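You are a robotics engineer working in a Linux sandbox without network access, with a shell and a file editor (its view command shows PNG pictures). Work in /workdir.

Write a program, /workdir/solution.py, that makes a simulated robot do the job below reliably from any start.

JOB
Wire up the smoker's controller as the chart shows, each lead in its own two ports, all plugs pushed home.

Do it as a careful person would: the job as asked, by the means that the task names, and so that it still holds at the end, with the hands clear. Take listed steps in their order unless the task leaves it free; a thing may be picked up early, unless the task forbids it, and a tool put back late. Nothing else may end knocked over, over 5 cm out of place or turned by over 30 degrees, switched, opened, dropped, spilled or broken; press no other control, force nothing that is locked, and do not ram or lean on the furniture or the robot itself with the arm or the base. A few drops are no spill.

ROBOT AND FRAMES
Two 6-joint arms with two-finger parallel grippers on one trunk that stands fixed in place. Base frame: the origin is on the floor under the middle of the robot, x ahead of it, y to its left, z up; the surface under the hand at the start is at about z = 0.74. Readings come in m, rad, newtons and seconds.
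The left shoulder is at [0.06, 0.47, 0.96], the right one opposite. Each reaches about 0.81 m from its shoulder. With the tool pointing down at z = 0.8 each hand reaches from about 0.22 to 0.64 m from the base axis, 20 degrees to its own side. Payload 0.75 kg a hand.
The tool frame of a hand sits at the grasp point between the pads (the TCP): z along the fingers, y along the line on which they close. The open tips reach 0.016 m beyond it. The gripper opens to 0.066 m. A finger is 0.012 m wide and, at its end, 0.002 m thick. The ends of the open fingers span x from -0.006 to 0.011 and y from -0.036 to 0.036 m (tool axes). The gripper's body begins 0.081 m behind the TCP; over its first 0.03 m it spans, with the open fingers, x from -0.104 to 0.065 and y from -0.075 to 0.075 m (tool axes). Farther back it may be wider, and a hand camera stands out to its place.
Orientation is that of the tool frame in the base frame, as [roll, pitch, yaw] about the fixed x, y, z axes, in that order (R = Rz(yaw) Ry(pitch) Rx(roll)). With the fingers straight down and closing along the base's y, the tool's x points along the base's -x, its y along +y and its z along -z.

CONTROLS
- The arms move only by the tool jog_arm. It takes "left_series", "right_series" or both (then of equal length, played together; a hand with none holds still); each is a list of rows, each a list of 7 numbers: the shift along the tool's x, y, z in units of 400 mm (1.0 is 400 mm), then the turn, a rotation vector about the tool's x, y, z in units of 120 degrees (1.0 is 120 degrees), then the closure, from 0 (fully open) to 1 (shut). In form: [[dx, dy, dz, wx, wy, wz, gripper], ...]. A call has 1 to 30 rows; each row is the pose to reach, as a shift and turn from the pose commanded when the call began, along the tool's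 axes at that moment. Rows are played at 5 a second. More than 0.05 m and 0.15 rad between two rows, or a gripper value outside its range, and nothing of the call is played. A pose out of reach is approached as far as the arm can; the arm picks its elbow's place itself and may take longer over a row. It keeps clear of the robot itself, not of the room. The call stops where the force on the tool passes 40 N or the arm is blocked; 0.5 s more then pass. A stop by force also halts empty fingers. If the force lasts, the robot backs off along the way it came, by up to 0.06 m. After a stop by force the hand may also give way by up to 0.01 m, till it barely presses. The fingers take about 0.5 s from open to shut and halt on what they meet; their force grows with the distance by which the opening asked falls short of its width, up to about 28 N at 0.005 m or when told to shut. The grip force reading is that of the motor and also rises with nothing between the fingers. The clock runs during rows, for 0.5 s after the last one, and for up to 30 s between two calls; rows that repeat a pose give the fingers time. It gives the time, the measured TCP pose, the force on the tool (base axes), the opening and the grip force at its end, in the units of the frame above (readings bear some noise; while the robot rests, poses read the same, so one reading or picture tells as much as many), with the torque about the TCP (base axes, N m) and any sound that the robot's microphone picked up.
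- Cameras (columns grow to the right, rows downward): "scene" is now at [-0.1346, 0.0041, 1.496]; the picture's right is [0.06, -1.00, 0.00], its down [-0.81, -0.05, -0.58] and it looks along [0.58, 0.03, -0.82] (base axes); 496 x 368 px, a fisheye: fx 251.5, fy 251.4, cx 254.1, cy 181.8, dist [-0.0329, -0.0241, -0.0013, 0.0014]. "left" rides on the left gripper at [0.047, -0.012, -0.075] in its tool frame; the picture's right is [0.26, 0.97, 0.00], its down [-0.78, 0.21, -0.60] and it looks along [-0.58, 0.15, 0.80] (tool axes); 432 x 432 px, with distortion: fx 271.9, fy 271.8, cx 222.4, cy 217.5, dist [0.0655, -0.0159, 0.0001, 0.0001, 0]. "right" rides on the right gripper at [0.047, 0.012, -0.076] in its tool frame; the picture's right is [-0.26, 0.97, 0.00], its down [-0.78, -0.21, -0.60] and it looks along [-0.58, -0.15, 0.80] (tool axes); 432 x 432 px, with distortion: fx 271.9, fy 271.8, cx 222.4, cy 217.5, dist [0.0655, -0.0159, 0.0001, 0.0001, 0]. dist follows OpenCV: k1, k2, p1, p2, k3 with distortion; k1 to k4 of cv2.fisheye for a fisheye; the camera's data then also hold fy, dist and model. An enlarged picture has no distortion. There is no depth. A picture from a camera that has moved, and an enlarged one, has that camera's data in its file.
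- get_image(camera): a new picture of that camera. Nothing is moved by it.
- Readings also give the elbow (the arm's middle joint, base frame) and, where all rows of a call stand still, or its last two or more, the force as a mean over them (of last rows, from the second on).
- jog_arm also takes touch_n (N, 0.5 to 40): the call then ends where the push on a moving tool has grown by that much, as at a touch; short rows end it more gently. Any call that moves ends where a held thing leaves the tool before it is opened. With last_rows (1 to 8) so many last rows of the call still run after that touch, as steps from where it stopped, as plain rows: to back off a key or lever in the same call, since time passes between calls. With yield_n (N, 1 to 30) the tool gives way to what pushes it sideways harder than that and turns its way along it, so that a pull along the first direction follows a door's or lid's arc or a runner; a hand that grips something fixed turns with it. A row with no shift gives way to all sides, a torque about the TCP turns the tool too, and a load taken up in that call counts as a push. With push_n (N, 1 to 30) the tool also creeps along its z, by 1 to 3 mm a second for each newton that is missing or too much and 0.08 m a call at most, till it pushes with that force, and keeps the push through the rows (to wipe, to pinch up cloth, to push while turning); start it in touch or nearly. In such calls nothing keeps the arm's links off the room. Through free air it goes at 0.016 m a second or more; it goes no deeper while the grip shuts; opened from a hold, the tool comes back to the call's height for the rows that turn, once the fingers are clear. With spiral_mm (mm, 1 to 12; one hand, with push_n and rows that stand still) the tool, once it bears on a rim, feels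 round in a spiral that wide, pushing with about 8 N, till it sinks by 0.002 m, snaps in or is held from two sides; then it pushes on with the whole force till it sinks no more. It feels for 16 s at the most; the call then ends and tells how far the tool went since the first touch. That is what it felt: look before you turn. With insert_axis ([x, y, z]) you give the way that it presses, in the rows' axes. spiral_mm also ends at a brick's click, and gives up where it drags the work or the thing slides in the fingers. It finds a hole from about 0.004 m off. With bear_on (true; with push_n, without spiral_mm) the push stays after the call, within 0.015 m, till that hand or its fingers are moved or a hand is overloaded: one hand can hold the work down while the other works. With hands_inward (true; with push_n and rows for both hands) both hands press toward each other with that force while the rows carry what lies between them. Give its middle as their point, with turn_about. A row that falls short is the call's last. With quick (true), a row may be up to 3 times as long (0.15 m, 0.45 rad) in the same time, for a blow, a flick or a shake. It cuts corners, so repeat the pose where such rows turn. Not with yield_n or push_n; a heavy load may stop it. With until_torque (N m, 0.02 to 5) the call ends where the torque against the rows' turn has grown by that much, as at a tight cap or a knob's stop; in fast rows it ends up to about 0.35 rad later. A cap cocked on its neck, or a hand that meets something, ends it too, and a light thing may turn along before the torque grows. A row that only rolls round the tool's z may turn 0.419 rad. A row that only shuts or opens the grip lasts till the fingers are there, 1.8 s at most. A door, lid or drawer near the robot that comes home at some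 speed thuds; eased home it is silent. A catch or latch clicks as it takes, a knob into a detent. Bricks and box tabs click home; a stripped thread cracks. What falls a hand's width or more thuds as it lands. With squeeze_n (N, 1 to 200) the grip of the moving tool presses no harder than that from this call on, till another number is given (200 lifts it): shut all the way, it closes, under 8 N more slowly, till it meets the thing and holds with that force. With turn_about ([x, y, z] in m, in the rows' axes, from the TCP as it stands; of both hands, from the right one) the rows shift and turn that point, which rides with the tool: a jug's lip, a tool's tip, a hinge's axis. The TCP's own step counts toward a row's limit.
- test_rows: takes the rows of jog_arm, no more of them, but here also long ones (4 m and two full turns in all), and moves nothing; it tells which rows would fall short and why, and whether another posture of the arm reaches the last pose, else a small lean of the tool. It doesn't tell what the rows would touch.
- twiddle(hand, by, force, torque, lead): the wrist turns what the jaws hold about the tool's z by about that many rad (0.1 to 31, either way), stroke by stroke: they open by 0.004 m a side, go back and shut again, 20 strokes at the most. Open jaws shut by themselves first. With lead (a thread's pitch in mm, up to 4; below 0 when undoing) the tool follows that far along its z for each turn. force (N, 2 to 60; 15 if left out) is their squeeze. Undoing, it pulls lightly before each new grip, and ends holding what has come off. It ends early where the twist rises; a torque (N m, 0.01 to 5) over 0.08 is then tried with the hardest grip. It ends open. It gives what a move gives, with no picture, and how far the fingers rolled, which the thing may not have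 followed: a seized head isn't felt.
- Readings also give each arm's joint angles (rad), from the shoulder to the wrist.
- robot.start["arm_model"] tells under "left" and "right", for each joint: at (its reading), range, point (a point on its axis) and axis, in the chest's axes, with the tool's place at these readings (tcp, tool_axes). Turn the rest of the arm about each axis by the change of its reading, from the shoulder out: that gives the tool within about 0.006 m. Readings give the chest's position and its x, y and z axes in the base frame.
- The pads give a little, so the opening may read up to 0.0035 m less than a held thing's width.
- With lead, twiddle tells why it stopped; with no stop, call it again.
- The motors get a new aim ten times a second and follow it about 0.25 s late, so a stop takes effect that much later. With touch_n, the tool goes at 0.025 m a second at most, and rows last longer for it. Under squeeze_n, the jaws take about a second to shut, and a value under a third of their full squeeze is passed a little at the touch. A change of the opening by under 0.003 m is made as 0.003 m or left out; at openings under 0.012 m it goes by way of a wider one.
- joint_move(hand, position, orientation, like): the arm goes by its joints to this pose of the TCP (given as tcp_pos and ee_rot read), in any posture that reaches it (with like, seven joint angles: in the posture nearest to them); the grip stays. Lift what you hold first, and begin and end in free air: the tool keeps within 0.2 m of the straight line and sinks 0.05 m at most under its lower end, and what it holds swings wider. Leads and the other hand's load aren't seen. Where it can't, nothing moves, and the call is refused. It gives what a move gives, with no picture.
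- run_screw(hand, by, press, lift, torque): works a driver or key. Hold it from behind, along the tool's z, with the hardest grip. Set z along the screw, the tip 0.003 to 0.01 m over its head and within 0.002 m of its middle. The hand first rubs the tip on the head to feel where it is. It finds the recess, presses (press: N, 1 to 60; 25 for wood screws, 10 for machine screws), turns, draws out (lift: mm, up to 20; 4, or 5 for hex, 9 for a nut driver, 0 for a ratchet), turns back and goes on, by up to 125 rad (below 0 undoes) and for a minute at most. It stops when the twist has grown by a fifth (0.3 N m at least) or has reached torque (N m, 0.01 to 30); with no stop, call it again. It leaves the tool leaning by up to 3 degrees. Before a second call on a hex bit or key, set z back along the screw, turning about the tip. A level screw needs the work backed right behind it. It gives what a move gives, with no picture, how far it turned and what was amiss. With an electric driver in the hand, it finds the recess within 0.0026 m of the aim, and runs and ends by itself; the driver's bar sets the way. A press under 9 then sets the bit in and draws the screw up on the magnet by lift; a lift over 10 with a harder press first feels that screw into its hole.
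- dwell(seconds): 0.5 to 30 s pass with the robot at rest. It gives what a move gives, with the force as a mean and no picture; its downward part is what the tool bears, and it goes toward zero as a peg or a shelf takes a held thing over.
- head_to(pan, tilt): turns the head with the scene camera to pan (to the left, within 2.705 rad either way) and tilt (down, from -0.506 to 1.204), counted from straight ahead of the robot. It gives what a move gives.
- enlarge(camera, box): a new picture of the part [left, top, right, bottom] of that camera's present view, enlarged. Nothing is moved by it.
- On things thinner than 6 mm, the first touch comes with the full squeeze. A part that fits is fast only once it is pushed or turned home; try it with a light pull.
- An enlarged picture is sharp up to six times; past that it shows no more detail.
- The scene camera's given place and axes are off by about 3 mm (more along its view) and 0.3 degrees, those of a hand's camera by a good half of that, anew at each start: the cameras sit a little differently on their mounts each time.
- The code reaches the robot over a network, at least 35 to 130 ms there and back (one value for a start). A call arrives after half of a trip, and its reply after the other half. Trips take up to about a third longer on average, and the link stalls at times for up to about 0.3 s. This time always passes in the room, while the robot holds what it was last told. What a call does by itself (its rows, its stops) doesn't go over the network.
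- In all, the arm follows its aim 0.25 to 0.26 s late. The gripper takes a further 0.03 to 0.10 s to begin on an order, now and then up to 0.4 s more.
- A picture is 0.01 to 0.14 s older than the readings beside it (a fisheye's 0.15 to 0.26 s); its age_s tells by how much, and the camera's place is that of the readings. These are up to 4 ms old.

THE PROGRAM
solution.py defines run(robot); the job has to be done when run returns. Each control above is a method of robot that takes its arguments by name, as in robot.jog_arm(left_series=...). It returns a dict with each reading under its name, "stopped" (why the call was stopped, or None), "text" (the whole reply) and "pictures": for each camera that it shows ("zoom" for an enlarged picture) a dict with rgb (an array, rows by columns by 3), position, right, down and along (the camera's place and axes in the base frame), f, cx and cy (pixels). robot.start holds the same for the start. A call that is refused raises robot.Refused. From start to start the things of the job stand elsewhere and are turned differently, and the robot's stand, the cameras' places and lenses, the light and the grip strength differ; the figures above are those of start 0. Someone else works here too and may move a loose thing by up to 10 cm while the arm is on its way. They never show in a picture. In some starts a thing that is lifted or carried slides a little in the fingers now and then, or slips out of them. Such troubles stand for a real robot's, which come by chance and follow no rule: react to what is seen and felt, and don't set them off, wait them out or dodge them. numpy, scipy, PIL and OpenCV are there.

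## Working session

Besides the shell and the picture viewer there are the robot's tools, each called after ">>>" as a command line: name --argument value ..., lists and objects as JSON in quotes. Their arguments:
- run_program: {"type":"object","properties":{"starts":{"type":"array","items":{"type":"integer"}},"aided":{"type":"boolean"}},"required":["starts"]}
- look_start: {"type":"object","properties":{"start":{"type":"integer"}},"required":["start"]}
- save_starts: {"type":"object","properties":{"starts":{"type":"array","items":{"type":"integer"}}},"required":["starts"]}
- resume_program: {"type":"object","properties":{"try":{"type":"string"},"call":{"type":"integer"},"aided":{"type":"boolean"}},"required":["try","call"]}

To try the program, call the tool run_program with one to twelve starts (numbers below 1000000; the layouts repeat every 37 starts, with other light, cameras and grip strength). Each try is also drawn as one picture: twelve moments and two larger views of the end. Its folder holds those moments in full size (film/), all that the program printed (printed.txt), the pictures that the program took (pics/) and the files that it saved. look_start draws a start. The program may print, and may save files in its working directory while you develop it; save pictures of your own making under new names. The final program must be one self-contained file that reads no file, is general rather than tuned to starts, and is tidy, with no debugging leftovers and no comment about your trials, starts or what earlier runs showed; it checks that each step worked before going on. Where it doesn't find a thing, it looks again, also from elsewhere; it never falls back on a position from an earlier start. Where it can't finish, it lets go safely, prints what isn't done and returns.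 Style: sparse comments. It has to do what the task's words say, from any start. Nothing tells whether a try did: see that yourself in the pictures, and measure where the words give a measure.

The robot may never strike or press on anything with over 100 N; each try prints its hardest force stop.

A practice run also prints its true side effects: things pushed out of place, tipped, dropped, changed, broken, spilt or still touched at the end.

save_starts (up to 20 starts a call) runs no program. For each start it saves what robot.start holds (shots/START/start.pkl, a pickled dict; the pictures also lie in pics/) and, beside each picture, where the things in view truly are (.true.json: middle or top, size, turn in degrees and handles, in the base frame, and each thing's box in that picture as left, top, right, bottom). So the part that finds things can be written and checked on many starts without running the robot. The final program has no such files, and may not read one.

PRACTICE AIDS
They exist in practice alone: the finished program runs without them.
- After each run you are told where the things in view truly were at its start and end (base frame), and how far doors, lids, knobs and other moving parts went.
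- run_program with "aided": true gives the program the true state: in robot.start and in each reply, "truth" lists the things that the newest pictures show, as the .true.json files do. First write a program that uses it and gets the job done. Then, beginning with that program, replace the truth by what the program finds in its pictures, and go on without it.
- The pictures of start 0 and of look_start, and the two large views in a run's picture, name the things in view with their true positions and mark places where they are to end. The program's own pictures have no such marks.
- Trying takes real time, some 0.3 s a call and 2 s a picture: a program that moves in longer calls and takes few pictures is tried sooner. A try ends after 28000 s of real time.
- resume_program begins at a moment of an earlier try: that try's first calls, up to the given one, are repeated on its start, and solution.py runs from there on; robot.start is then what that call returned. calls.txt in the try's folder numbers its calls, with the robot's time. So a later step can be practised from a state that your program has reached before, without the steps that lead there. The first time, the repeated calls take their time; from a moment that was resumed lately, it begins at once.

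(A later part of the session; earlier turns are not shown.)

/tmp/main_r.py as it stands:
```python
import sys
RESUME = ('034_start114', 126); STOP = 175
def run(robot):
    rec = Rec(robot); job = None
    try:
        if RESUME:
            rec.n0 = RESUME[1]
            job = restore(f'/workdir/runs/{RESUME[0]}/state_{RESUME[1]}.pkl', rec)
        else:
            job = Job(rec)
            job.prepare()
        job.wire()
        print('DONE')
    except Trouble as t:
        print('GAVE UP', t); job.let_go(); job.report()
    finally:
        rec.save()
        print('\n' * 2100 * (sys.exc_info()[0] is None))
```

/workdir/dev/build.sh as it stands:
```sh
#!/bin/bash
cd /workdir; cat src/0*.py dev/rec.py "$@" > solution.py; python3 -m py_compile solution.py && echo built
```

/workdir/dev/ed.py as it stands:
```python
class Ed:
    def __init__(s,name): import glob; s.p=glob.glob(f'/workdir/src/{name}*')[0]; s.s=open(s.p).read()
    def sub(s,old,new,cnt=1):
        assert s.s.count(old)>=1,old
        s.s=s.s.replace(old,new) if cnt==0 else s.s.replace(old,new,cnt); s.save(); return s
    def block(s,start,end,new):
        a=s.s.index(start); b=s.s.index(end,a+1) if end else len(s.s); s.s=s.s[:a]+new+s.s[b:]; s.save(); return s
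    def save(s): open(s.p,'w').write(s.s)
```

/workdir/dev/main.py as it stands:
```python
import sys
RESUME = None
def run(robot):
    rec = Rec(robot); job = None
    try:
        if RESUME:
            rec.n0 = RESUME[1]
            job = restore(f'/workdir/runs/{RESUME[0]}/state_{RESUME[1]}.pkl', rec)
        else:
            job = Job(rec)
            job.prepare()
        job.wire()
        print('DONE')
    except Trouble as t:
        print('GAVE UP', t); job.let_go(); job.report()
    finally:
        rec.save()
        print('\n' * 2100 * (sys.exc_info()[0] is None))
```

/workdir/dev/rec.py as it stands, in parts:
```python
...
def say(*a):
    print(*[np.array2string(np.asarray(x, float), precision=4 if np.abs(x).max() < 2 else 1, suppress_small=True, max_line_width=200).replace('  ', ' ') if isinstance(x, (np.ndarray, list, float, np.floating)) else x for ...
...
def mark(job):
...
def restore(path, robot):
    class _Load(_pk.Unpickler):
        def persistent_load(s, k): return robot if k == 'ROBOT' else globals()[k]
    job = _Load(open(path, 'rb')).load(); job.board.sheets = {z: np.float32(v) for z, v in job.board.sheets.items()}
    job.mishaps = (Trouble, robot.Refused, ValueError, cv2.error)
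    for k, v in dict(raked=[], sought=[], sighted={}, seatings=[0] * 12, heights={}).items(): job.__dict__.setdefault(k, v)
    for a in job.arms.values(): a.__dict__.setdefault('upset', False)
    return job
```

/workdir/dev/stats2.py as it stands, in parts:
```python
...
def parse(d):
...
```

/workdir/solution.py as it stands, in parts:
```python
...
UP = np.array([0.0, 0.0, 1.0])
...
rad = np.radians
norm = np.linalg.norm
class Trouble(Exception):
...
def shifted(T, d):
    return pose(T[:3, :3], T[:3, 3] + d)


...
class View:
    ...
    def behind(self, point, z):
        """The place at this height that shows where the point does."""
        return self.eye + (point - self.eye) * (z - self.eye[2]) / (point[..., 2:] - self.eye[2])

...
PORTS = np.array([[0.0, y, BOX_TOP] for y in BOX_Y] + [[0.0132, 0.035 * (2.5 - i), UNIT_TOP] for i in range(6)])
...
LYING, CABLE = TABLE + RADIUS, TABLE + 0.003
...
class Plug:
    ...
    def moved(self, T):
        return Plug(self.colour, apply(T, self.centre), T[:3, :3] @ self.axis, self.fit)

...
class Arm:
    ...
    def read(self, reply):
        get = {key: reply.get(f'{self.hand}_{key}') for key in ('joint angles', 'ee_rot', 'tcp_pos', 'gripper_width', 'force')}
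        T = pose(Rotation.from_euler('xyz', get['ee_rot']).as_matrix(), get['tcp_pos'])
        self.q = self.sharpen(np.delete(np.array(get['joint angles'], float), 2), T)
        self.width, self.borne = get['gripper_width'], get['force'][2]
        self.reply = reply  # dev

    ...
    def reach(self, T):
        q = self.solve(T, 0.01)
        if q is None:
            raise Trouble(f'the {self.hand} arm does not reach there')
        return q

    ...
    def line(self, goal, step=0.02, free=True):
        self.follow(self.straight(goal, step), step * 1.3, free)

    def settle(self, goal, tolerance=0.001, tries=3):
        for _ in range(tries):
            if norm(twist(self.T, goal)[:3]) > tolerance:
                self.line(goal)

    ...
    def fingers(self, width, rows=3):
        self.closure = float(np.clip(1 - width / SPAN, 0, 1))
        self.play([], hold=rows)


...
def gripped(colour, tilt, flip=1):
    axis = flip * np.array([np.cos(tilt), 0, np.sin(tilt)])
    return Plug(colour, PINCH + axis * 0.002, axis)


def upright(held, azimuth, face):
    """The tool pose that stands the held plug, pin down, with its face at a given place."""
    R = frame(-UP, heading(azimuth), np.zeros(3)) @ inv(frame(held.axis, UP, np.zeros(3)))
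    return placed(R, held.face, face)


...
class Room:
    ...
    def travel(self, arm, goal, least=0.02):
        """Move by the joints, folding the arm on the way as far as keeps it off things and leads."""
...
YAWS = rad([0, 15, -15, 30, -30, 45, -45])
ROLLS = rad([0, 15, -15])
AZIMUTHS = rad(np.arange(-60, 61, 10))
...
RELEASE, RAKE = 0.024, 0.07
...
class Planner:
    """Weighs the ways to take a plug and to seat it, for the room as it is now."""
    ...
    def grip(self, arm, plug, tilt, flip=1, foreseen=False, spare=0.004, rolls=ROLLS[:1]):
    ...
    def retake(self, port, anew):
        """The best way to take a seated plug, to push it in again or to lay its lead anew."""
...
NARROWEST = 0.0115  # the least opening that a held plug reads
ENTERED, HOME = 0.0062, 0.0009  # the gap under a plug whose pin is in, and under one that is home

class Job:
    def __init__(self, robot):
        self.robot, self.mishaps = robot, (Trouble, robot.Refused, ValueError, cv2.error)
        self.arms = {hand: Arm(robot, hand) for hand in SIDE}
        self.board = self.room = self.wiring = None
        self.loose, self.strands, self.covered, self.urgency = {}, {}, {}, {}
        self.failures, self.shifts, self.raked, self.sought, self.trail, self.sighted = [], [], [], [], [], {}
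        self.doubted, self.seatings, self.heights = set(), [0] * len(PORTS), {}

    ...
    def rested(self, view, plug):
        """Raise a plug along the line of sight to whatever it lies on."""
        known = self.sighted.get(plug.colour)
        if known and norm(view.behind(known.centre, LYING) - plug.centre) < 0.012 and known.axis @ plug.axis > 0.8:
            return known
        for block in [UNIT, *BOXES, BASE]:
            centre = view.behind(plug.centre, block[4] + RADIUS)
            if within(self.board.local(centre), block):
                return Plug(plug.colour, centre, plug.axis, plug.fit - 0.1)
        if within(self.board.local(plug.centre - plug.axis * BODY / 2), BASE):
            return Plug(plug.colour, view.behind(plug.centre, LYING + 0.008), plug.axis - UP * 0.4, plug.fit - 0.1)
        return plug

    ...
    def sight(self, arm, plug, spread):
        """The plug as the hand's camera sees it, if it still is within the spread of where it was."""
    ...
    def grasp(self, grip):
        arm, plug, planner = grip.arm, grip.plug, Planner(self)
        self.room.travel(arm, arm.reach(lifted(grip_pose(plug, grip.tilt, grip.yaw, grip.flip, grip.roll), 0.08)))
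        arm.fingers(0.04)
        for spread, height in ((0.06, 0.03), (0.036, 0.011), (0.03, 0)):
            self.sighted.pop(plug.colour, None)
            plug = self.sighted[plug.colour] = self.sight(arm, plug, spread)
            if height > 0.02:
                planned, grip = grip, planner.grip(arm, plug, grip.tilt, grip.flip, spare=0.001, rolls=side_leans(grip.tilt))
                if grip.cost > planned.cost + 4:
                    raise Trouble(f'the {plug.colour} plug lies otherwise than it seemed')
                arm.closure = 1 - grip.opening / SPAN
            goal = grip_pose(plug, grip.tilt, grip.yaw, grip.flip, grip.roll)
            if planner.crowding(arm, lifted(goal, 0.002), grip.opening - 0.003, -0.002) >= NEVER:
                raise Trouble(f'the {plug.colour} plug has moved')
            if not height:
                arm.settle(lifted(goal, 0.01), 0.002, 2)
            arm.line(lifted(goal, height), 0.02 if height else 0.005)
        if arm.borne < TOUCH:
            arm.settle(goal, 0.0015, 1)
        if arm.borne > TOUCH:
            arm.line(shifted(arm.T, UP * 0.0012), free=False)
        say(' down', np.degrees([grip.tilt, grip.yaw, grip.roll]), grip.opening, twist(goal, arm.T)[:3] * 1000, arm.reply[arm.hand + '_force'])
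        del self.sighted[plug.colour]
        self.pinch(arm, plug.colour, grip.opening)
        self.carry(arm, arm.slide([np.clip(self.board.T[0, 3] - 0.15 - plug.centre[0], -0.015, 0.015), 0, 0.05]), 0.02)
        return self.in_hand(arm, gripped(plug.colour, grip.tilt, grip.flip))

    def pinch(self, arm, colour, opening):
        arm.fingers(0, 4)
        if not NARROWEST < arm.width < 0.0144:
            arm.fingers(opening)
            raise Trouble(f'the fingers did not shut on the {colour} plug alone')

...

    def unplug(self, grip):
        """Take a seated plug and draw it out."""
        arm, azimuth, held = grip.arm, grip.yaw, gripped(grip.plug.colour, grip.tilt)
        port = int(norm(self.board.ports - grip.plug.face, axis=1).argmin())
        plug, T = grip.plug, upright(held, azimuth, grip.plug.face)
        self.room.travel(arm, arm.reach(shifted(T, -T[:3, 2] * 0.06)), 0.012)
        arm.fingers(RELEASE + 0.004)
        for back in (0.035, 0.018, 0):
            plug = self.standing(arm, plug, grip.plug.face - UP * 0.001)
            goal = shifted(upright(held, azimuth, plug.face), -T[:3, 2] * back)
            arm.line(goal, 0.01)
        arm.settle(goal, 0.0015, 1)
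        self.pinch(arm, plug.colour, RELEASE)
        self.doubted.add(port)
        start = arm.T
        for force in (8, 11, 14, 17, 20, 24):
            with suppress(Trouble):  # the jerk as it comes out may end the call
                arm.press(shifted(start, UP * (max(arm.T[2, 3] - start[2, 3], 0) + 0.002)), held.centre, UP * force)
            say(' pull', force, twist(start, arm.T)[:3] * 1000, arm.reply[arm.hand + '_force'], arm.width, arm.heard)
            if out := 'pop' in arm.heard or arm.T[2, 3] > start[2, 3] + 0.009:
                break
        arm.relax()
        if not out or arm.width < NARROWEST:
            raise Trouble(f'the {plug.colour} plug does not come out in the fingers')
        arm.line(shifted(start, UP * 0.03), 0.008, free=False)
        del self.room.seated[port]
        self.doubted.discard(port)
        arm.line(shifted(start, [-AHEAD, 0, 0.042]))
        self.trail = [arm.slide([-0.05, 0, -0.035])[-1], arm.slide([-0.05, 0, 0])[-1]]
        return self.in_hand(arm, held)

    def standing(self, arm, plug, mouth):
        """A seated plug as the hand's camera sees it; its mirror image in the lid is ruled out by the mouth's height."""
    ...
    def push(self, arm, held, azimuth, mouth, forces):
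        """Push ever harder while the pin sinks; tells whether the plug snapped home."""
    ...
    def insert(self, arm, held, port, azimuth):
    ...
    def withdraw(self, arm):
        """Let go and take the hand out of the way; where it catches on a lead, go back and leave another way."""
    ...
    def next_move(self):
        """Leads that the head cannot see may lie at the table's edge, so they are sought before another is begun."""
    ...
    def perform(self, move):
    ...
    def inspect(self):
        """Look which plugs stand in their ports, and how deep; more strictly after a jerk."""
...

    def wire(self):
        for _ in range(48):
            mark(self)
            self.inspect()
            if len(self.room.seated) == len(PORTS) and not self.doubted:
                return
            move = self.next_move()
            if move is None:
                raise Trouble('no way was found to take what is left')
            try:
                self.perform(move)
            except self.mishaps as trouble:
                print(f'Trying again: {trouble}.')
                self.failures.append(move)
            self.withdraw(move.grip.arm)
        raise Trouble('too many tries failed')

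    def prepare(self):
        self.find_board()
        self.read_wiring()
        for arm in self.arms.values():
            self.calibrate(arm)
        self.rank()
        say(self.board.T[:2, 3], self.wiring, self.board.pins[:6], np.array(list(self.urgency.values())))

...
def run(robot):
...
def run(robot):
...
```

>>> run_program --starts '[131]'

```text
start 131: the program ran to its end; ended at 15 s after 10 calls; force stops 0; side effects: none; picture: runs/040_start131/film.png
truly, at the start (base frame, m): orange lead middle [0.357, -0.287, 0.743]; orange plug middle [0.375, -0.122, 0.747], turned 4.0 degrees; orange plug middle [0.339, -0.451, 0.747], turned -3.0 degrees; purple lead middle [0.264, 0.128, 0.743]; purple plug middle [0.289, -0.036, 0.747], turned 12.0 degrees; yellow lead middle [0.38, 0.131, 0.743]; yellow plug middle [0.386, 0.299, 0.747], turned 8.0 degrees; yellow plug middle [0.373, -0.037, 0.747], turned 1.0 degrees; green lead middle [0.227, -0.306, 0.743]; green plug middle [0.216, -0.474, 0.747], turned 3.0 degrees; blue lead middle [0.293, -0.266, 0.743]; blue plug middle [0.322, -0.103, 0.747], turned -8.0 degrees; blue plug middle [0.263, -0.429, 0.747], turned 144.0 degrees
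truly, at the end (base frame, m): orange lead middle [0.357, -0.287, 0.743]; orange plug middle [0.375, -0.122, 0.747], turned 4.0 degrees; orange plug middle [0.339, -0.451, 0.747], turned -3.0 degrees; purple lead middle [0.264, 0.128, 0.743]; purple plug middle [0.289, -0.036, 0.747], turned 12.0 degrees; yellow lead middle [0.38, 0.131, 0.743]; yellow plug middle [0.386, 0.299, 0.747], turned 8.0 degrees; yellow plug middle [0.373, -0.037, 0.747], turned 1.0 degrees; green lead middle [0.227, -0.306, 0.743]; green plug middle [0.216, -0.474, 0.747], turned 3.0 degrees; blue lead middle [0.293, -0.266, 0.743]; blue plug middle [0.322, -0.103, 0.747], turned -8.0 degrees; blue plug middle [0.263, -0.429, 0.747], turned 144.0 degrees
-0.03 [0.2149, 0.3949, 0.7908] [0.2143 0.3967 0.7913] [10.1, -1.9, -7.7] None []
T the left arm fell short of a pose
-0.045 [0.2095, 0.3944, 0.7905] [0.2095 0.3944 0.7905] [14.4, -2.8, -7.7] None ["left hand out of reach, approached as far as the arm can: row 3 (row 3: the arm would meet the robot's body; short by 0.009 m and 0.0 rad)"]
T the left arm fell short of a pose
-0.05 [0.21, 0.3928, 0.7928] [0.21   0.3928 0.7928] [10.6, -2.5, -10.0] None ["left hand out of reach, approached as far as the arm can: row 2 (row 2: the arm would meet the robot's body; short by 0.008 m and 0.0 rad)"]
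T the left arm fell short of a pose
-0.055 [0.2102, 0.3925, 0.7956] [0.2102 0.3925 0.7956] [12.0, -3.3, -9.0] None ["left hand out of reach, approached as far as the arm can: row 2 (row 2: the arm would meet the robot's body; short by 0.008 m and 0.017 rad)"]
T the left arm fell short of a pose
-0.06 [0.2101, 0.3915, 0.7981] [0.2101 0.3915 0.7981] [11.6, -3.3, -7.6] None ["left hand out of reach, approached as far as the arm can: row 2 (row 2: the arm would meet the robot's body; short by 0.009 m and 0.017 rad)"]
T the left arm fell short of a pose
-0.07 [0.2104, 0.3907, 0.8002] [0.2104 0.3907 0.8002] [12.7, -1.9, -7.0] None ["left hand out of reach, approached as far as the arm can: row 2 (row 2: the arm would meet the robot's body; short by 0.01 m and 0.017 rad)"]
-0.03 [0.2102, 0.3966, 0.7904] [0.2127 0.3969 0.7867] [-8.9, 2.4, 4.7] None []
```

```bash
cd /workdir; python3 - <<'E'
import sys; sys.path.insert(0,'dev')
from ed import Ed
Ed('08').sub("ROLLS = rad([0, 15, -15])","ROLLS = rad([0, 15, -15, 23, -23])")
e=Ed('09')
e.sub("self.failures, self.shifts, self.raked, self.sought, self.trail, self.sighted = [], [], [], [], [], {}",
      "self.failures, self.shifts, self.raked, self.sought, self.trail, self.sighted = [], [], [], [], [], []")
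e.sub("self.doubted, self.seatings, self.heights = set(), [0] * len(PORTS), {}",
      "self.doubted, self.seatings, self.heights, self.pressed = set(), [0] * len(PORTS), {}, []")
e.sub("""        known = self.sighted.get(plug.colour)
        if known and norm(view.behind(known.centre, LYING) - plug.centre) < 0.012 and known.axis @ plug.axis > 0.8:
            return known
""","""        for known in self.sighted[::-1]:
            if known.colour == plug.colour and norm(view.behind(known.centre, LYING) - plug.centre) < 0.018 and known.axis @ plug.axis > 0.8:
                return known
""")
e.sub("""            self.sighted.pop(plug.colour, None)
            plug = self.sighted[plug.colour] = self.sight(arm, plug, spread)
""","""            self.sighted = [known for known in self.sighted if known is not plug]
            plug = self.sight(arm, plug, spread)
            self.sighted.append(plug)
""")
e.sub("""        del self.sighted[plug.colour]
""","""        self.sighted = [known for known in self.sighted if known.colour != plug.colour]
""")
e.block("    def unplug(self, grip):","        self.doubted.add(port)\n        start = arm.T",'''    def take_seated(self, grip):
        """Shut the fingers on a plug that stands in a port; gives its place in the fingers."""
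        arm, azimuth, held = grip.arm, grip.yaw, gripped(grip.plug.colour, grip.tilt)
        plug, T = grip.plug, upright(held, azimuth, grip.plug.face)
        self.room.travel(arm, arm.reach(shifted(T, -T[:3, 2] * 0.06)), 0.012)
        arm.fingers(RELEASE + 0.004)
        for back in (0.035, 0.018, 0):
            plug = self.standing(arm, plug, grip.plug.face - UP * 0.001)
            goal = shifted(upright(held, azimuth, plug.face), -T[:3, 2] * back)
            arm.line(goal, 0.01)
        arm.settle(goal, 0.0015, 1)
        self.pinch(arm, plug.colour, RELEASE)
        return held

    def press_again(self, move):
        """Push home a plug that its neighbours' leads have drawn up a little."""
        arm, held = move.grip.arm, self.take_seated(move.grip)
        self.push(arm, held, move.azimuth, held.moved(arm.T).face - UP * 0.002, (11, 15, 19))
        arm.fingers(RELEASE)
        self.standing(arm, move.grip.plug, move.grip.plug.face)  # dev

    def unplug(self, grip):
        arm, held = grip.arm, self.take_seated(grip)
        port = int(norm(self.board.ports - grip.plug.face, axis=1).argmin())
''')
e.sub("raise Trouble(f'the {plug.colour} plug does not come out in the fingers')","raise Trouble(f'the {held.colour} plug does not come out in the fingers')")
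e.block("    def wire(self):","    def prepare(self):",'''    def last_touch(self):
        """The move that presses on the plug that stands the most proud, if any does."""
        for port in sorted(self.heights, key=lambda i: -self.heights[i][-1]):
            if self.heights[port][-1] > PROUD[port >= 6] and self.pressed.count(port) < 2:
                self.pressed.append(port)
                if move := Planner(self).retake(port, False):
                    return move
        return None

    def wire(self):
        for _ in range(48):
            mark(self)
            self.inspect()
            done = len(self.room.seated) == len(PORTS) and not self.doubted
            move = self.last_touch() if done else self.next_move()
            if move is None and done:
                return
            if move is None:
                raise Trouble('no way was found to take what is left')
            try:
                say('PRESS', move.port) if done else None
                self.press_again(move) if done else self.perform(move)
            except self.mishaps as trouble:
                print(f'Trying again: {trouble}.')
                self.failures.append(move)
            self.withdraw(move.grip.arm)
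        raise Trouble('too many tries failed')

''')
e.sub("ENTERED, HOME =","PROUD = (0.0015, 0.0009)  # seen this far above home, a plug in a box or in the controller is pressed again\nENTERED, HOME =")
s=open('dev/rec.py').read()
s=s.replace("sighted={}, seatings=[0] * 12, heights={})","sighted=[], seatings=[0] * 12, heights={}, pressed=[])").replace("    for a in job.arms.values(): a.__dict__","    if isinstance(job.sighted, dict): job.sighted = list(job.sighted.values())\n    for a in job.arms.values(): a.__dict__")
open('dev/rec.py','w').write(s)
E
grep MARK runs/037_start121/printed.txt | tail -2; sed "s/^RESUME = None/RESUME = ('037_start121', $(grep MARK runs/037_start121/printed.txt | tail -1 | cut -d' ' -f2))/" dev/main.py > /tmp/main_r.py; dev/build.sh /tmp/main_r.py; grep "^RESUME" solution.py
```

```text
MARK 518 t 776
MARK 554 t 823
built
RESUME = ('037_start121', 554)
```

>>> resume_program --try "037_start121" --call 554

```text
start 121: the program ran to its end; ended at 895 s after 43 calls; force stops 0; side effects: none; picture: runs/041_start121/film.png
truly, at the start (base frame, m): red lead middle [0.415, 0.211, 0.743]; red plug middle [0.459, 0.371, 0.747], turned -9.0 degrees; red plug middle [0.37, 0.052, 0.747], turned -12.0 degrees; orange lead middle [0.412, -0.271, 0.743]; orange plug middle [0.423, -0.105, 0.747], turned 6.0 degrees; orange plug middle [0.402, -0.436, 0.747], turned 0.0 degrees; purple lead middle [0.332, 0.19, 0.743]; purple plug middle [0.377, 0.349, 0.747], turned -5.0 degrees; purple plug middle [0.287, 0.031, 0.747], turned -12.0 degrees; yellow lead middle [0.365, 0.15, 0.75]; yellow plug middle [0.332, 0.315, 0.747], turned -179.0 degrees; yellow plug middle [0.391, -0.016, 0.747], turned 11.0 degrees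; green lead middle [0.297, -0.308, 0.744]; green plug middle [0.27, -0.471, 0.747], turned 178.0 degrees; blue lead middle [0.325, -0.204, 0.744]; blue plug middle [0.327, -0.038, 0.747], turned -179.0 degrees
truly, at the end (base frame, m): red lead middle [0.515, 0.15, 0.83]; red plug middle [0.503, 0.268, 0.798], turned 1.0 degrees; red plug middle [0.517, 0.013, 0.815], turned -122.0 degrees; orange lead middle [0.511, 0.136, 0.83]; orange plug middle [0.515, 0.047, 0.815], turned 27.0 degrees; purple lead middle [0.518, 0.026, 0.845]; purple plug middle [0.516, -0.058, 0.814], turned 171.0 degrees; purple plug middle [0.503, 0.12, 0.797], turned 113.0 degrees; yellow lead middle [0.521, -0.108, 0.842]; yellow plug middle [0.516, -0.022, 0.812], turned 5.0 degrees; yellow plug middle [0.503, -0.2, 0.795], turned -131.0 degrees; green lead middle [0.497, -0.232, 0.847]; green plug middle [0.503, -0.275, 0.795], turned 9.0 degrees; green plug middle [0.516, -0.128, 0.812], turned 131.0 degrees; blue lead middle [0.503, -0.222, 0.85]; blue plug middle [0.503, -0.349, 0.798], turned 148.0 degrees
949]
 stands 0.8125 [1.2 0.6 2.2]
  push 11 [0.0987 0.1605 1.6421] [-5.5 -8.6 21.3] 
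  push 15 [0.1223 0.2077 1.5526] [-3.4 -5.2 25.1] 
  push 19 [-0.1425 -0.0759 1.2265] [-7.1 -9.2 30.8] 
 stands 0.6625 [0.5149 0.5037 1.0491]
MARK 594 t 893
inspect 1:0.70/-1.0 0:0.66/0.6 2:0.75/-0.4 6:0.69/-0.6 7:0.86/0.8 8:0.87/-0.5 9:0.56/-0.6 10:0.72/-1.3 11:0.84/-0.4 3:0.81/-0.6 5:0.79/-0.2 4:0.72/-0.3
DONE
```

```bash
cd /workdir; grep -v '^$' runs/041_start121/printed.txt | cut -c1-200
```

```text
MARK 554 t 823
inspect 1:0.71/-1.0 0:0.62/0.6 2:0.75/-0.3 6:0.68/-0.6 7:0.84/1.5 8:0.87/-0.5 9:0.56/-0.4 10:0.72/-1.4 11:0.84/-0.4 3:0.81/-0.5 5:0.78/-0.2 4:0.72/-0.3
PRESS 7
 stands 0.8938 [1.1 0.8 3. ]
 stands 0.8812 [1.2 0.7 2.6]
 stands 0.875 [1.1 0.7 2.9]
  push 11 [-0.055  0.0731 1.1571] [-1.9 0.2 21. ] 
  push 15 [-0.1306 0.0682 1.0555] [-1.8 -3.3 24.9] 
  push 19 [-0.1182 0.1221 0.6638] [ 2.5 7.4 29.3] 
 stands 0.7438 [0.8171 0.6386 1.3969]
MARK 574 t 858
inspect 1:0.70/-1.0 0:0.64/0.6 2:0.76/-0.4 6:0.67/-0.6 7:0.86/1.0 8:0.87/-0.5 9:0.50/-0.4 10:0.70/-1.2 11:0.83/-0.4 3:0.81/-0.5 5:0.79/-0.2 4:0.72/-0.3
PRESS 7
 stands 0.7125 [1.2 0.8 2.1]
 stands 0.8125 [1.2642 0.6558 1.8949]
 stands 0.8125 [1.2 0.6 2.2]
  push 11 [0.0987 0.1605 1.6421] [-5.5 -8.6 21.3] 
  push 15 [0.1223 0.2077 1.5526] [-3.4 -5.2 25.1] 
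  push 19 [-0.1425 -0.0759 1.2265] [-7.1 -9.2 30.8] 
 stands 0.6625 [0.5149 0.5037 1.0491]
MARK 594 t 893
inspect 1:0.70/-1.0 0:0.66/0.6 2:0.75/-0.4 6:0.69/-0.6 7:0.86/0.8 8:0.87/-0.5 9:0.56/-0.6 10:0.72/-1.3 11:0.84/-0.4 3:0.81/-0.6 5:0.79/-0.2 4:0.72/-0.3
DONE
```

```bash
cd /workdir; cat src/02_view.py; sed -n 30,90p src/03_board.py; cat src/04_locate.py src/06_chart.py
```

```text
# Pictures

def gray(rgb):
    return rgb.astype(np.float32) @ np.float32([0.3, 0.5, 0.2])


def blur(img, sigma):
    return cv2.GaussianBlur(np.float32(img), (0, 0), sigma)


def summit(score):
    """The highest value of a map, with its column and row to a fraction of a cell."""
    r, c = np.unravel_index(np.argmax(score), score.shape)
    if not (0 < r < score.shape[0] - 1 and 0 < c < score.shape[1] - 1):
        return 0.0, np.array([c, r], float)
    s = score[r - 1:r + 2, c - 1:c + 2].astype(float)
    mixed = (s[2, 2] + s[0, 0] - s[0, 2] - s[2, 0]) / 4
    H = np.array([[s[1, 0] + s[1, 2] - 2 * s[1, 1] - 1e-9, mixed], [mixed, s[0, 1] + s[2, 1] - 2 * s[1, 1] - 1e-9]])
    step = np.linalg.lstsq(H, [(s[1, 0] - s[1, 2]) / 2, (s[0, 1] - s[2, 1]) / 2], rcond=None)[0]
    return s[1, 1], np.array([c, r]) + np.clip(step, -1, 1)


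class View:
    def __init__(self, pic):
        self.rgb = np.ascontiguousarray(pic['rgb'])
        self.size = np.array(self.rgb.shape[1::-1])
        self.given = frame(pic['along'], np.array(pic['right'], float), pic['position'])
        self.T = self.given
        self.K = np.array([[pic['f'], 0, pic['cx']], [0, pic.get('fy', pic['f']), pic['cy']], [0, 0, 1.0]])
        self.f = self.K[0, 0]
        self.dist = np.zeros(5) if pic.get('dist') is None else np.array(pic['dist'], float)
        self.fish = pic.get('model') == 'fisheye'
        self.masks = None

    @property
    def eye(self):
        return self.T[:3, 3]

    def project(self, pts, T=None):
        p = apply(inv(self.T if T is None else T), pts)
        xy = p[..., :2] / np.maximum(p[..., 2:], 1e-4)
        r2 = (xy ** 2).sum(-1, keepdims=True)
        if self.fish:
            r = np.sqrt(r2) + 1e-12
            t = np.arctan(r)
            xy = xy * t * (1 + sum(k * t ** (2 * i + 2) for i, k in enumerate(self.dist))) / r
        else:
            r2 = np.minimum(r2, 2.0)
            xy = xy * (1 + self.dist[0] * r2 + self.dist[1] * r2 ** 2)
        return xy * self.K.diagonal()[:2] + self.K[:2, 2]

    def sights(self, uv):
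        undo = cv2.fisheye.undistortPoints if self.fish else cv2.undistortPoints
        xy = undo(np.array(uv, float).reshape(-1, 1, 2), self.K, self.dist).reshape(np.shape(uv))
        return np.concatenate([xy, np.ones_like(xy[..., :1])], -1)

    def rays(self, uv):
        d = self.sights(uv) @ self.T[:3, :3].T
        return d / norm(d, axis=-1, keepdims=True)

    def on_plane(self, uv, z):
        d = self.rays(uv)
        return self.eye + d * (z - self.eye[2]) / np.minimum(d[..., 2:], -1e-3)

    def behind(self, point, z):
        """The place at this height that shows where the point does."""
        return self.eye + (point - self.eye) * (z - self.eye[2]) / (point[..., 2:] - self.eye[2])

    def inside(self, uv, border=0):
        return ((uv >= border) & (uv <= self.size - 1 - border)).all(-1)

    def sample(self, pts, img=None):
        uv = np.clip(self.project(pts), -99, 9999).astype(np.float32)
        return cv2.remap(self.rgb if img is None else img, uv, None, cv2.INTER_LINEAR), self.inside(uv)

    def box(self, pts, pad=0):
        """The square part of the picture that holds these points."""
        uv = self.project(np.reshape(pts, (-1, 3)))
        half = min((uv.max(0) - uv.min(0)).max() / 2 + pad, self.size.min() / 2 - 1)
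        mid = np.clip((uv.max(0) + uv.min(0)) / 2, half, self.size - 1 - half)
        return [float(v) for v in np.r_[mid - half, mid + half]]


def mosaic(views, pts):
    out, best = np.zeros(pts.shape, np.float32), np.zeros(pts.shape[:2])
    for v in views:
        img, ok = v.sample(pts)
        uv = v.project(pts)
        weight = ok * v.f * (1 + np.minimum(uv, v.size - 1 - uv).min(-1) / 500)
        out[weight > best] = img[weight > best]
        best = np.maximum(best, weight)
    return out, best > 0

            best = fit, pose(rz(yaw), rz(yaw) @ (field[0, 0] - cells[0, 0] - np.array([r, c, 0]) * step))
    return best


def spot_port(view, place, ringed, reach):
    """Find a port's mouth near its expected place; gives the fit, its pixel and its radius."""
    step = 0.0004
    half = 0.007 + reach
    cells = grid(-half, half, -half, half, step, 0) + place
    img, ok = view.sample(cells, gray(view.rgb))
    r = norm(grid(-0.0068, 0.0068, -0.0068, 0.0068, step, 0), axis=2)
    best = (0.0, None, 0.0)
    for radius in (0.0025, 0.0035) if ok.mean() > 0.8 else ():
        pattern = blur((r > radius) + 3.0 * ringed * (np.abs(r - radius - 0.0004) < 0.0004), 1.3)
        fit, (col, row) = summit(cv2.matchTemplate(img, pattern, cv2.TM_CCOEFF_NORMED))
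        if fit > best[0]:
            best = fit, view.project(cells[0, 0] - np.array([row, col, 0]) * step - [0.0068, 0.0068, 0]), radius
    return best


class Board:
    def __init__(self, T, views):
        """Settle the board's pose and the error of the scene camera on the ports seen in these views."""
        self.T, self.camera_error, self.pins = T, np.eye(4), np.full(len(PORTS), 0.01)
        for reach in (0.01, 0.002):
            seen = []
            for v in views:
                for i, p in enumerate(self.ports):
                    fit, uv, radius = spot_port(v, p, i >= 6, reach)
                    if fit > 0.6:
                        self.pins[i] = 0.014 if radius < 0.003 else 0.01  # narrow ports take the long pins
                        seen.append((v, i, uv))
            if len({i for _, i, _ in seen}) < 9:
                raise Trouble('the ports of the board are not in plain view')

            def misfit(x):
                B, E = T @ pose(rz(x[2]), [x[0], x[1], 0]), nudge(x[3:])
                return np.r_[np.ravel([v.project(apply(B, PORTS[i]), v.given @ E) - uv for v, i, uv in seen]) / 0.3,
                             x[3:] / [0.003, 0.003, 0.005, 0.005, 0.005, 0.005]]

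            x = least_squares(misfit, least_squares(misfit, np.zeros(9), x_scale=0.01).x, x_scale=0.01, loss='soft_l1').x
            self.T, self.camera_error = T @ pose(rz(x[2]), [x[0], x[1], 0]), nudge(x[3:])
            for v in views:
                v.T = v.given @ self.camera_error
        self.sheets = {z: mosaic(views, apply(self.T, grid(*SHEET, z)))[0] for z in (BOX_TOP, UNIT_TOP)}

    @property
    def ports(self):
        return apply(self.T, PORTS)

    def local(self, pts):
        return apply(inv(self.T), pts)

    def paint(self, pts, z):
        uv = (np.array([SHEET[3], SHEET[1]]) - pts[..., 1::-1]) / SHEET[4]
        return cv2.remap(self.sheets[z], np.clip(uv, -99, 9999).astype(np.float32), None, cv2.INTER_LINEAR)


# Where a hand's camera stands, told from the marks on the board

MARKS = ([(p, 0.007, 0.007) for p in PORTS]
         + [(p + [0.0265, side * 0.012, 0], 0.0115, 0.016) for p in PORTS[:6] for side in (-1, 1)]
         + [(p + [0.0265, 0, 0], 0.015, 0.011) for p in PORTS[6:]]
         + [(np.array([0.083, y, UNIT_TOP]), 0.011, 0.02) for y in (0.085, 0.052, -0.004)])


def finger_corners(width):
    """Two fingers, each as a tip and a root of four corners, in tool axes."""
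    ends = ((0.016, -0.003, 0.007, 0.003), (-0.057, -0.028, 0.028, 0.022))
    return np.array([[[x, side * (width / 2 + y), z] for z, x0, x1, thick in ends for x in (x0, x1) for y in (0, thick)]
                     for side in (1, -1)])


def detail(img):
    return blur(img, 0.8) - blur(img, 4)


def rough_place(view, board):
    """Slide, turn and raise the camera till the print on the board's top faces lines up."""
    step, pad, best = 0.002, 40, (0.0, view.T)
    start, mid = view.T, view.on_plane(view.size * [0.5, 0.35], BOX_TOP)
    grey, faces = blur(gray(view.rgb), 1.2), []
    for z, blocks in ((BOX_TOP, BOXES), (UNIT_TOP, [UNIT])):
        cells = grid(-0.02, 0.1, -0.34, 0.34, step, z)
        top = np.float32(sum(within(cells, b) for b in blocks))
        faces.append((apply(board.T, grid(-0.02 - pad * step, 0.1 + pad * step, -0.34 - pad * step, 0.34 + pad * step, step, z)),
                      top, top * detail(gray(board.paint(cells, z)))))
    for yaw in rad(np.arange(-12, 13, 3)):
        for rise in (-0.04, -0.02, 0, 0.02, 0.04):
            view.T = pose(rz(yaw), mid - rz(yaw) @ mid + UP * rise) @ start
            agree, energy = 0, 1e4
            for field, top, pattern in faces:
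                seen = cv2.erode(view.sample(field, view.free)[0], np.ones((5, 5), np.uint8))
                img = detail(view.sample(field, grey)[0]) * seen
                agree = agree + cv2.matchTemplate(img, pattern, cv2.TM_CCORR)
                energy = energy + cv2.matchTemplate(img * img, top, cv2.TM_CCORR)
            fit, (c, r) = summit(agree / np.sqrt(np.abs(energy)))
            if fit > best[0]:
                best = fit, shifted(view.T, board.T[:3, :3] @ [r - pad, c - pad, 0] * step)
    view.T = best[1]


def match_marks(view, board, reach):
    found, due, step, grey = [], 0, 0.0005 if reach < 0.005 else 0.001, gray(view.rgb)
    for centre, hx, hy in MARKS:
        cells = grid(-hx, hx, -hy, hy, step, 0) + centre
        corners = apply(board.T, cells[[0, 0, -1, -1], [0, -1, 0, -1]])
        away = apply(board.T, centre) - view.eye
        if not view.inside(view.project(corners), 2).all() or -unit(away)[2] < 0.2 or away @ view.T[:3, 2] < 0.02:
            continue
        if view.sample(apply(board.T, cells), view.free)[0].mean() < 0.9:
            continue
        due += 1
        field = grid(-hx - reach, hx + reach, -hy - reach, hy + reach, step, 0) + centre
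        soft = max(0.5 * step * view.f / norm(away), 0.4)
        img = blur(view.sample(apply(board.T, field), blur(grey, soft))[0], 0.7)
        pattern = blur(gray(board.paint(cells, centre[2])), 0.7)
        fit, (c, r) = summit(cv2.matchTemplate(img, pattern, cv2.TM_CCOEFF_NORMED))
        if fit > 0.7:
            seen = centre + np.array([reach - r * step, reach - c * step, 0])
            found.append((apply(board.T, centre), view.project(apply(board.T, seen)), 0.15 + 0.0001 * view.f / norm(away)))
    return found, due


def locate(view, board, doubt, reaches, share):
    """Correct the view's pose on the marks; gives the covariance of the result, or None."""
    start, x = view.T, np.zeros(6)
    doubt = np.repeat(doubt, 3)
    for reach in reaches:
        found, due = match_marks(view, board, reach)
        if len(found) < 3:
            view.T = start
            return None
        pts, uv, sigma = (np.array(a) for a in zip(*found))

        def misfit(x, slack):
            return np.r_[((view.project(pts, start @ nudge(x)) - uv) / (sigma[:, None] * slack)).ravel(), x / doubt]

        for slack in (10, 3, 1):
            sol = least_squares(misfit, x, x_scale=0.01, loss='cauchy', f_scale=2, args=(slack,))
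            x = sol.x
        view.T = start @ nudge(x)
    good = norm(sol.fun[:-6].reshape(-1, 2), axis=1) < 4
    view.dbg = pts, sol.fun[:-6].reshape(-1, 2) * sigma[:, None], uv, good, due
    if good.sum() < max(3, share * due):
        view.T = start
        return None
    return np.linalg.inv(sol.jac.T @ sol.jac + np.diag(0.01 / doubt ** 2))



def find_ring(view, place, radius, light, reach):
    """How much of the ring round a port is seen, and its middle; a whole ring is ranged by its width."""
    step, half, grey = 0.00015, 0.00033, gray(view.rgb)
    edges = ((-half, 1), (half, -1 if light else 1))
    cells = grid(-reach - 0.0048, reach + 0.0048, -reach - 0.0048, reach + 0.0048, step, 0) + place
    slopes = np.array(np.gradient(blur(view.sample(cells, grey)[0], 1.3)))
    slopes /= norm(slopes, axis=0) + 0.25
    offsets = np.mgrid[-32:33, -32:33] * step
    r, best = norm(offsets, axis=0) + 1e-9, (-1.0, None, radius)
    for size in radius * np.array([0.93, 1, 1.07]):
        band = sum(sign * np.exp(-((r - size - d) / 0.0002) ** 2) for d, sign in edges)
        patterns = np.float32(offsets / r * band / np.abs(band).sum())
        fit, (col, row) = summit(sum(cv2.matchTemplate(a, b, cv2.TM_CCORR) for a, b in zip(slopes, patterns)))
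        if fit > best[0]:
            best = fit, cells[32, 32] - np.array([row, col, 0]) * step, size
    fit, centre, size = best
    turns = np.linspace(0, 2 * np.pi, 72, endpoint=False)
    spokes = np.array([heading(a + bearing(place - view.eye)) for a in turns])
    along = np.arange(-30, 31) * 0.00004
    slope = np.gradient(blur(view.sample(centre + spokes[:, None] * (size + along[:, None]), grey)[0], (1.5)), axis=1)
    score = sum(sign * ndimage.shift(slope, (0, -d / 0.00004), order=1) for d, sign in edges)
    score = blur(score, 1.5)[:, 14:-14]
    found, terms = along[14:-14][score.argmax(1)], np.c_[spokes[:, :2], np.ones(72), np.cos(turns) ** 2]
    sol = least_squares(lambda x: np.r_[terms @ x - found / 0.00008, x[3] / 2], np.zeros(4), loss='cauchy')
    x = sol.x * 0.00008
    seen = centre + np.r_[x[:2], 0]
    view.dbg = fit, size + x[2], seen
    return fit * (np.mean(np.abs(sol.fun[:72]) < 2) > 0.55), view.eye + (seen - view.eye) * (radius / (size + x[2]) if fit > 0.8 else 1)


# The chart

def stripes(view, board):
    """The two ends of each colour's stripe behind the board, in pixels, the top row first."""
    edge = view.project(apply(board.T, [[0.1, -0.3, PLANK], [0.1, 0.3, PLANK]]))[:, 1].max()
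    found = []
    for colour in COLOURS:
        mask = colour_map(view.rgb / view.white, colour) > 0.5
        mask[int(np.clip(edge, 0, view.size[1])):] = False
        labels, count = ndimage.label(mask)
        lines = []
        for k in np.flatnonzero(np.bincount(labels.ravel())[1:] > 30) + 1:
            uv = np.argwhere(labels == k)[:, ::-1]
            _, spread, axes = np.linalg.svd(uv - uv.mean(0), full_matrices=False)
            way = axes[0] * np.sign(axes[0, 0])
            run = np.percentile((uv - uv.mean(0)) @ way, [1, 99])
            if spread[0] > 7 * spread[1] and way[0] > 0.8 and 0.06 < np.ptp(run) / view.f < 0.25:
                lines.append((colour, uv.mean(0) + run[:, None] * way))
        found += lines
    if not found:
        return []
    groups = [[b for b in found if (np.abs(b[1] - a[1]).mean(0) < np.array([0.03, 0.17]) * view.f).all()] for a in found]
    return sorted(max(groups, key=len), key=lambda stripe: stripe[1][:, 1].mean())


def glyphs(patch, light):
    """The print in a patch, cut to its own bounds and brought to one size."""
    ink = (patch - np.median(patch)) * (1 if light else -1)
    rows, columns = np.nonzero(ink > 0.45 * np.percentile(ink, 99) + 1e-6)
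    if len(rows) < 20:
        return np.zeros(24 * 64)
    ink = blur(cv2.resize(ink[rows.min():rows.max() + 1, columns.min():columns.max() + 1], (64, 24)), 1.2)
    return unit(ink.ravel() - ink.mean())


def read_chart(view, board):
    """Each colour's two ports, by likeness of the chart's print to the print beside the ports."""
    rows = stripes(view, board)
    colours = [colour for colour, _ in rows]
    if len(rows) < 5 or len(set(colours)) < len(rows):
        return None
    ends = np.float32([[u, 40 * k + 40] for k in range(len(rows)) for u in (50, 250)])
    H = cv2.findHomography(ends, np.float32([uv for _, uv in rows]).reshape(-1, 2), cv2.RANSAC, 3.0)[0]
    if H is None:
        return None
    flat = cv2.warpPerspective(gray(view.rgb), H, (420, 280), flags=cv2.INTER_LINEAR | cv2.WARP_INVERSE_MAP)
    colours += [colour for colour in COLOURS if colour not in colours]  # a hidden last row takes what is left
    wiring = {colour: [] for colour in colours}
    for first, columns, half, light in ((0, slice(275, 375), 0.027, False), (6, slice(14, 42), 0.012, True)):
        printed = [glyphs(gray(board.paint(grid(0.015, 0.0375, -half, half, 0.0005, 0) + port, port[2])), light)
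                   for port in PORTS[first:first + 6]]
        charted = [glyphs(flat[40 * k + 17:40 * k + 46, columns], light) for k in range(6)]
        likeness = np.array(charted) @ np.array(printed).T
        view.dbg = getattr(view, 'dbg', []) + [likeness]
        match = linear_sum_assignment(-likeness)[1]
        if np.sum((likeness.argmax(1) == match) & (likeness.max(1) > 0.55)) < 5:
            return None
        for colour, k in zip(colours, match):
            wiring[colour].append(first + int(k))
    return wiring
```

```bash
cd /workdir; python3 - <<'E'
import sys; sys.path.insert(0,'dev')
from ed import Ed
e=Ed('09')
e.sub('''        """How much this lead, once in, would lie in the way of ports that are still open."""
        low, high = sorted(PORTS[self.wiring[colour], 1])
        return sum(1 if i >= 6 else 0.3 for i, port in enumerate(PORTS) if low < port[1] < high and i not in self.room.seated)
''','''        """How much this lead, once in, would lie in the way of ports that are still open; a taut one cannot give way."""
        low, high = sorted(PORTS[self.wiring[colour], 1])
        weight = 3 if high - low > 0.25 else 1
        return sum(weight if i >= 6 else 0.3 for i, port in enumerate(PORTS) if low < port[1] < high and i not in self.room.seated)
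''')
e.sub("""                say('PRESS', move.port) if done else None
                self.press_again(move) if done else self.perform(move)
""","""                (self.press_again if done else self.perform)(move)
""")
e.sub("""        arm, held = move.grip.arm, self.take_seated(move.grip)
        self.push(""","""        say('PRESS', self.robot.n, move.port)
        arm, held = move.grip.arm, self.take_seated(move.grip)
        self.push(""")
Ed('04').sub("/ doubt ** 2))\n\n\n\n","/ doubt ** 2))\n\n\n").sub("[0], (1.5))","[0], 1.5)")
Ed('06').sub("        lines = []\n","").sub("                lines.append((colour, uv.mean(0) + run[:, None] * way))\n        found += lines\n","                found.append((colour, uv.mean(0) + run[:, None] * way))\n")
E
cat > dev/final.py <<'E'
"""Build the final single file from src/, without the development lines; report unused names."""
import glob,re,ast,sys,collections,builtins
out=sys.argv[1] if len(sys.argv)>1 else '/workdir/solution.py'
text=''
for f in sorted(glob.glob('/workdir/src/0*.py')):
    lines=[l for l in open(f).read().split('\n') if not (re.match(r'\s*(say\(|mark\(self\)|view\.dbg)',l) or l.endswith('# dev'))]
    text+='\n'.join(lines).strip('\n')+'\n\n\n'
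text=text.rstrip('\n')+'\n'
assert '\n\n\n\n' not in text
tree=ast.parse(text)
loads=collections.Counter(n.id for n in ast.walk(tree) if isinstance(n,ast.Name) and isinstance(n.ctx,ast.Load))
attrs=collections.Counter(n.attr for n in ast.walk(tree) if isinstance(n,ast.Attribute) and isinstance(n.ctx,ast.Load))
top=set()
for n in tree.body:
    names=[n.name] if isinstance(n,(ast.FunctionDef,ast.ClassDef)) else [a.asname or a.name for a in n.names] if isinstance(n,(ast.Import,ast.ImportFrom)) else [m.id for m in ast.walk(n) if isinstance(m,ast.Name) and isinstance(m.ctx,ast.Store)]
    top|=set(names)
    for a in names:
        if not loads[a] and a!='run': print('unused top',a)
    if isinstance(n,ast.ClassDef):
        for m in n.body:
            if isinstance(m,ast.FunctionDef) and not attrs[m.name] and m.name[:2]!='__': print('unused method',m.name)
for n in ast.walk(tree):
    if isinstance(n,ast.Attribute) and isinstance(n.ctx,ast.Store) and not attrs[n.attr]: print('unused attr',n.attr)
funcs=[n for n in tree.body if isinstance(n,ast.FunctionDef)]+[m for n in tree.body if isinstance(n,ast.ClassDef) for m in n.body if isinstance(m,ast.FunctionDef)]
for f in funcs:
    st={n.id for n in ast.walk(f) if isinstance(n,ast.Name) and isinstance(n.ctx,ast.Store)}|{n.arg for n in ast.walk(f) if isinstance(n,ast.arg)}|{n.name for n in ast.walk(f) if isinstance(n,(ast.FunctionDef,ast.ExceptHandler)) and n is not f and n.name}
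    ld={n.id for n in ast.walk(f) if isinstance(n,ast.Name) and isinstance(n.ctx,ast.Load)}
    if st-ld-{'_','self'}: print('unused local',f.name,st-ld-{'_','self'})
    if ld-st-top-set(dir(builtins)): print('UNDEFINED',f.name,ld-st-top-set(dir(builtins)))
    if (st&top)-{f.name}: print('shadows',f.name,(st&top)-{f.name})
open(out,'w').write(text)
L=text.split('\n'); print(len(L),'lines; longest',sorted(map(len,L))[-12:])
E
python3 dev/final.py /tmp/final.py
```

```text
shadows pose {'p'}
shadows frame {'p'}
shadows grid {'y0', 'y1', 'x0', 'x1'}
shadows shoulder {'hand'}
shadows links {'hand'}
shadows fk {'hand'}
shadows ik {'hand'}
shadows jacobian {'hand', 'i'}
shadows within {'y0', 'p', 'x1', 'x0', 'y1'}
shadows spot_board {'y'}
shadows finger_corners {'side', 'y', 'x1', 'x0'}
shadows rough_place {'top'}
shadows spot_plugs {'p'}
shadows plug_edges {'run'}
shadows fit_plug {'placed'}
unused local stripes {'count'}
shadows stripes {'run'}
shadows block_points {'y0', 'y1', 'x0', 'x1'}
shadows palm_points {'y', 'hand'}
shadows trailing {'run'}
shadows project {'i', 'p'}
shadows __init__ {'i', 'p'}
shadows __init__ {'hand'}
shadows play {'i'}
shadows sweep {'stations'}
shadows clearance {'i', 'hand'}
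shadows exposure {'hand'}
shadows first {'i'}
shadows good_places {'y'}
shadows __init__ {'hand'}
shadows find_board {'y'}
shadows read_wiring {'y'}
shadows viewpoint {'side', 'y'}
shadows overview {'y'}
shadows survey {'p', 'i'}
shadows search {'y'}
shadows sight {'p'}
shadows in_hand {'p'}
shadows standing {'p'}
shadows hoist {'top'}
shadows lay_over {'side'}
shadows set_down {'run'}
shadows rank {'i'}
shadows open_ports {'i'}
shadows crossings {'i'}
shadows in_port {'p'}
shadows inspect {'y', 'i'}
shadows last_touch {'i'}
1995 lines; longest [129, 129, 131, 131, 131, 133, 133, 133, 136, 138, 141, 149]
```

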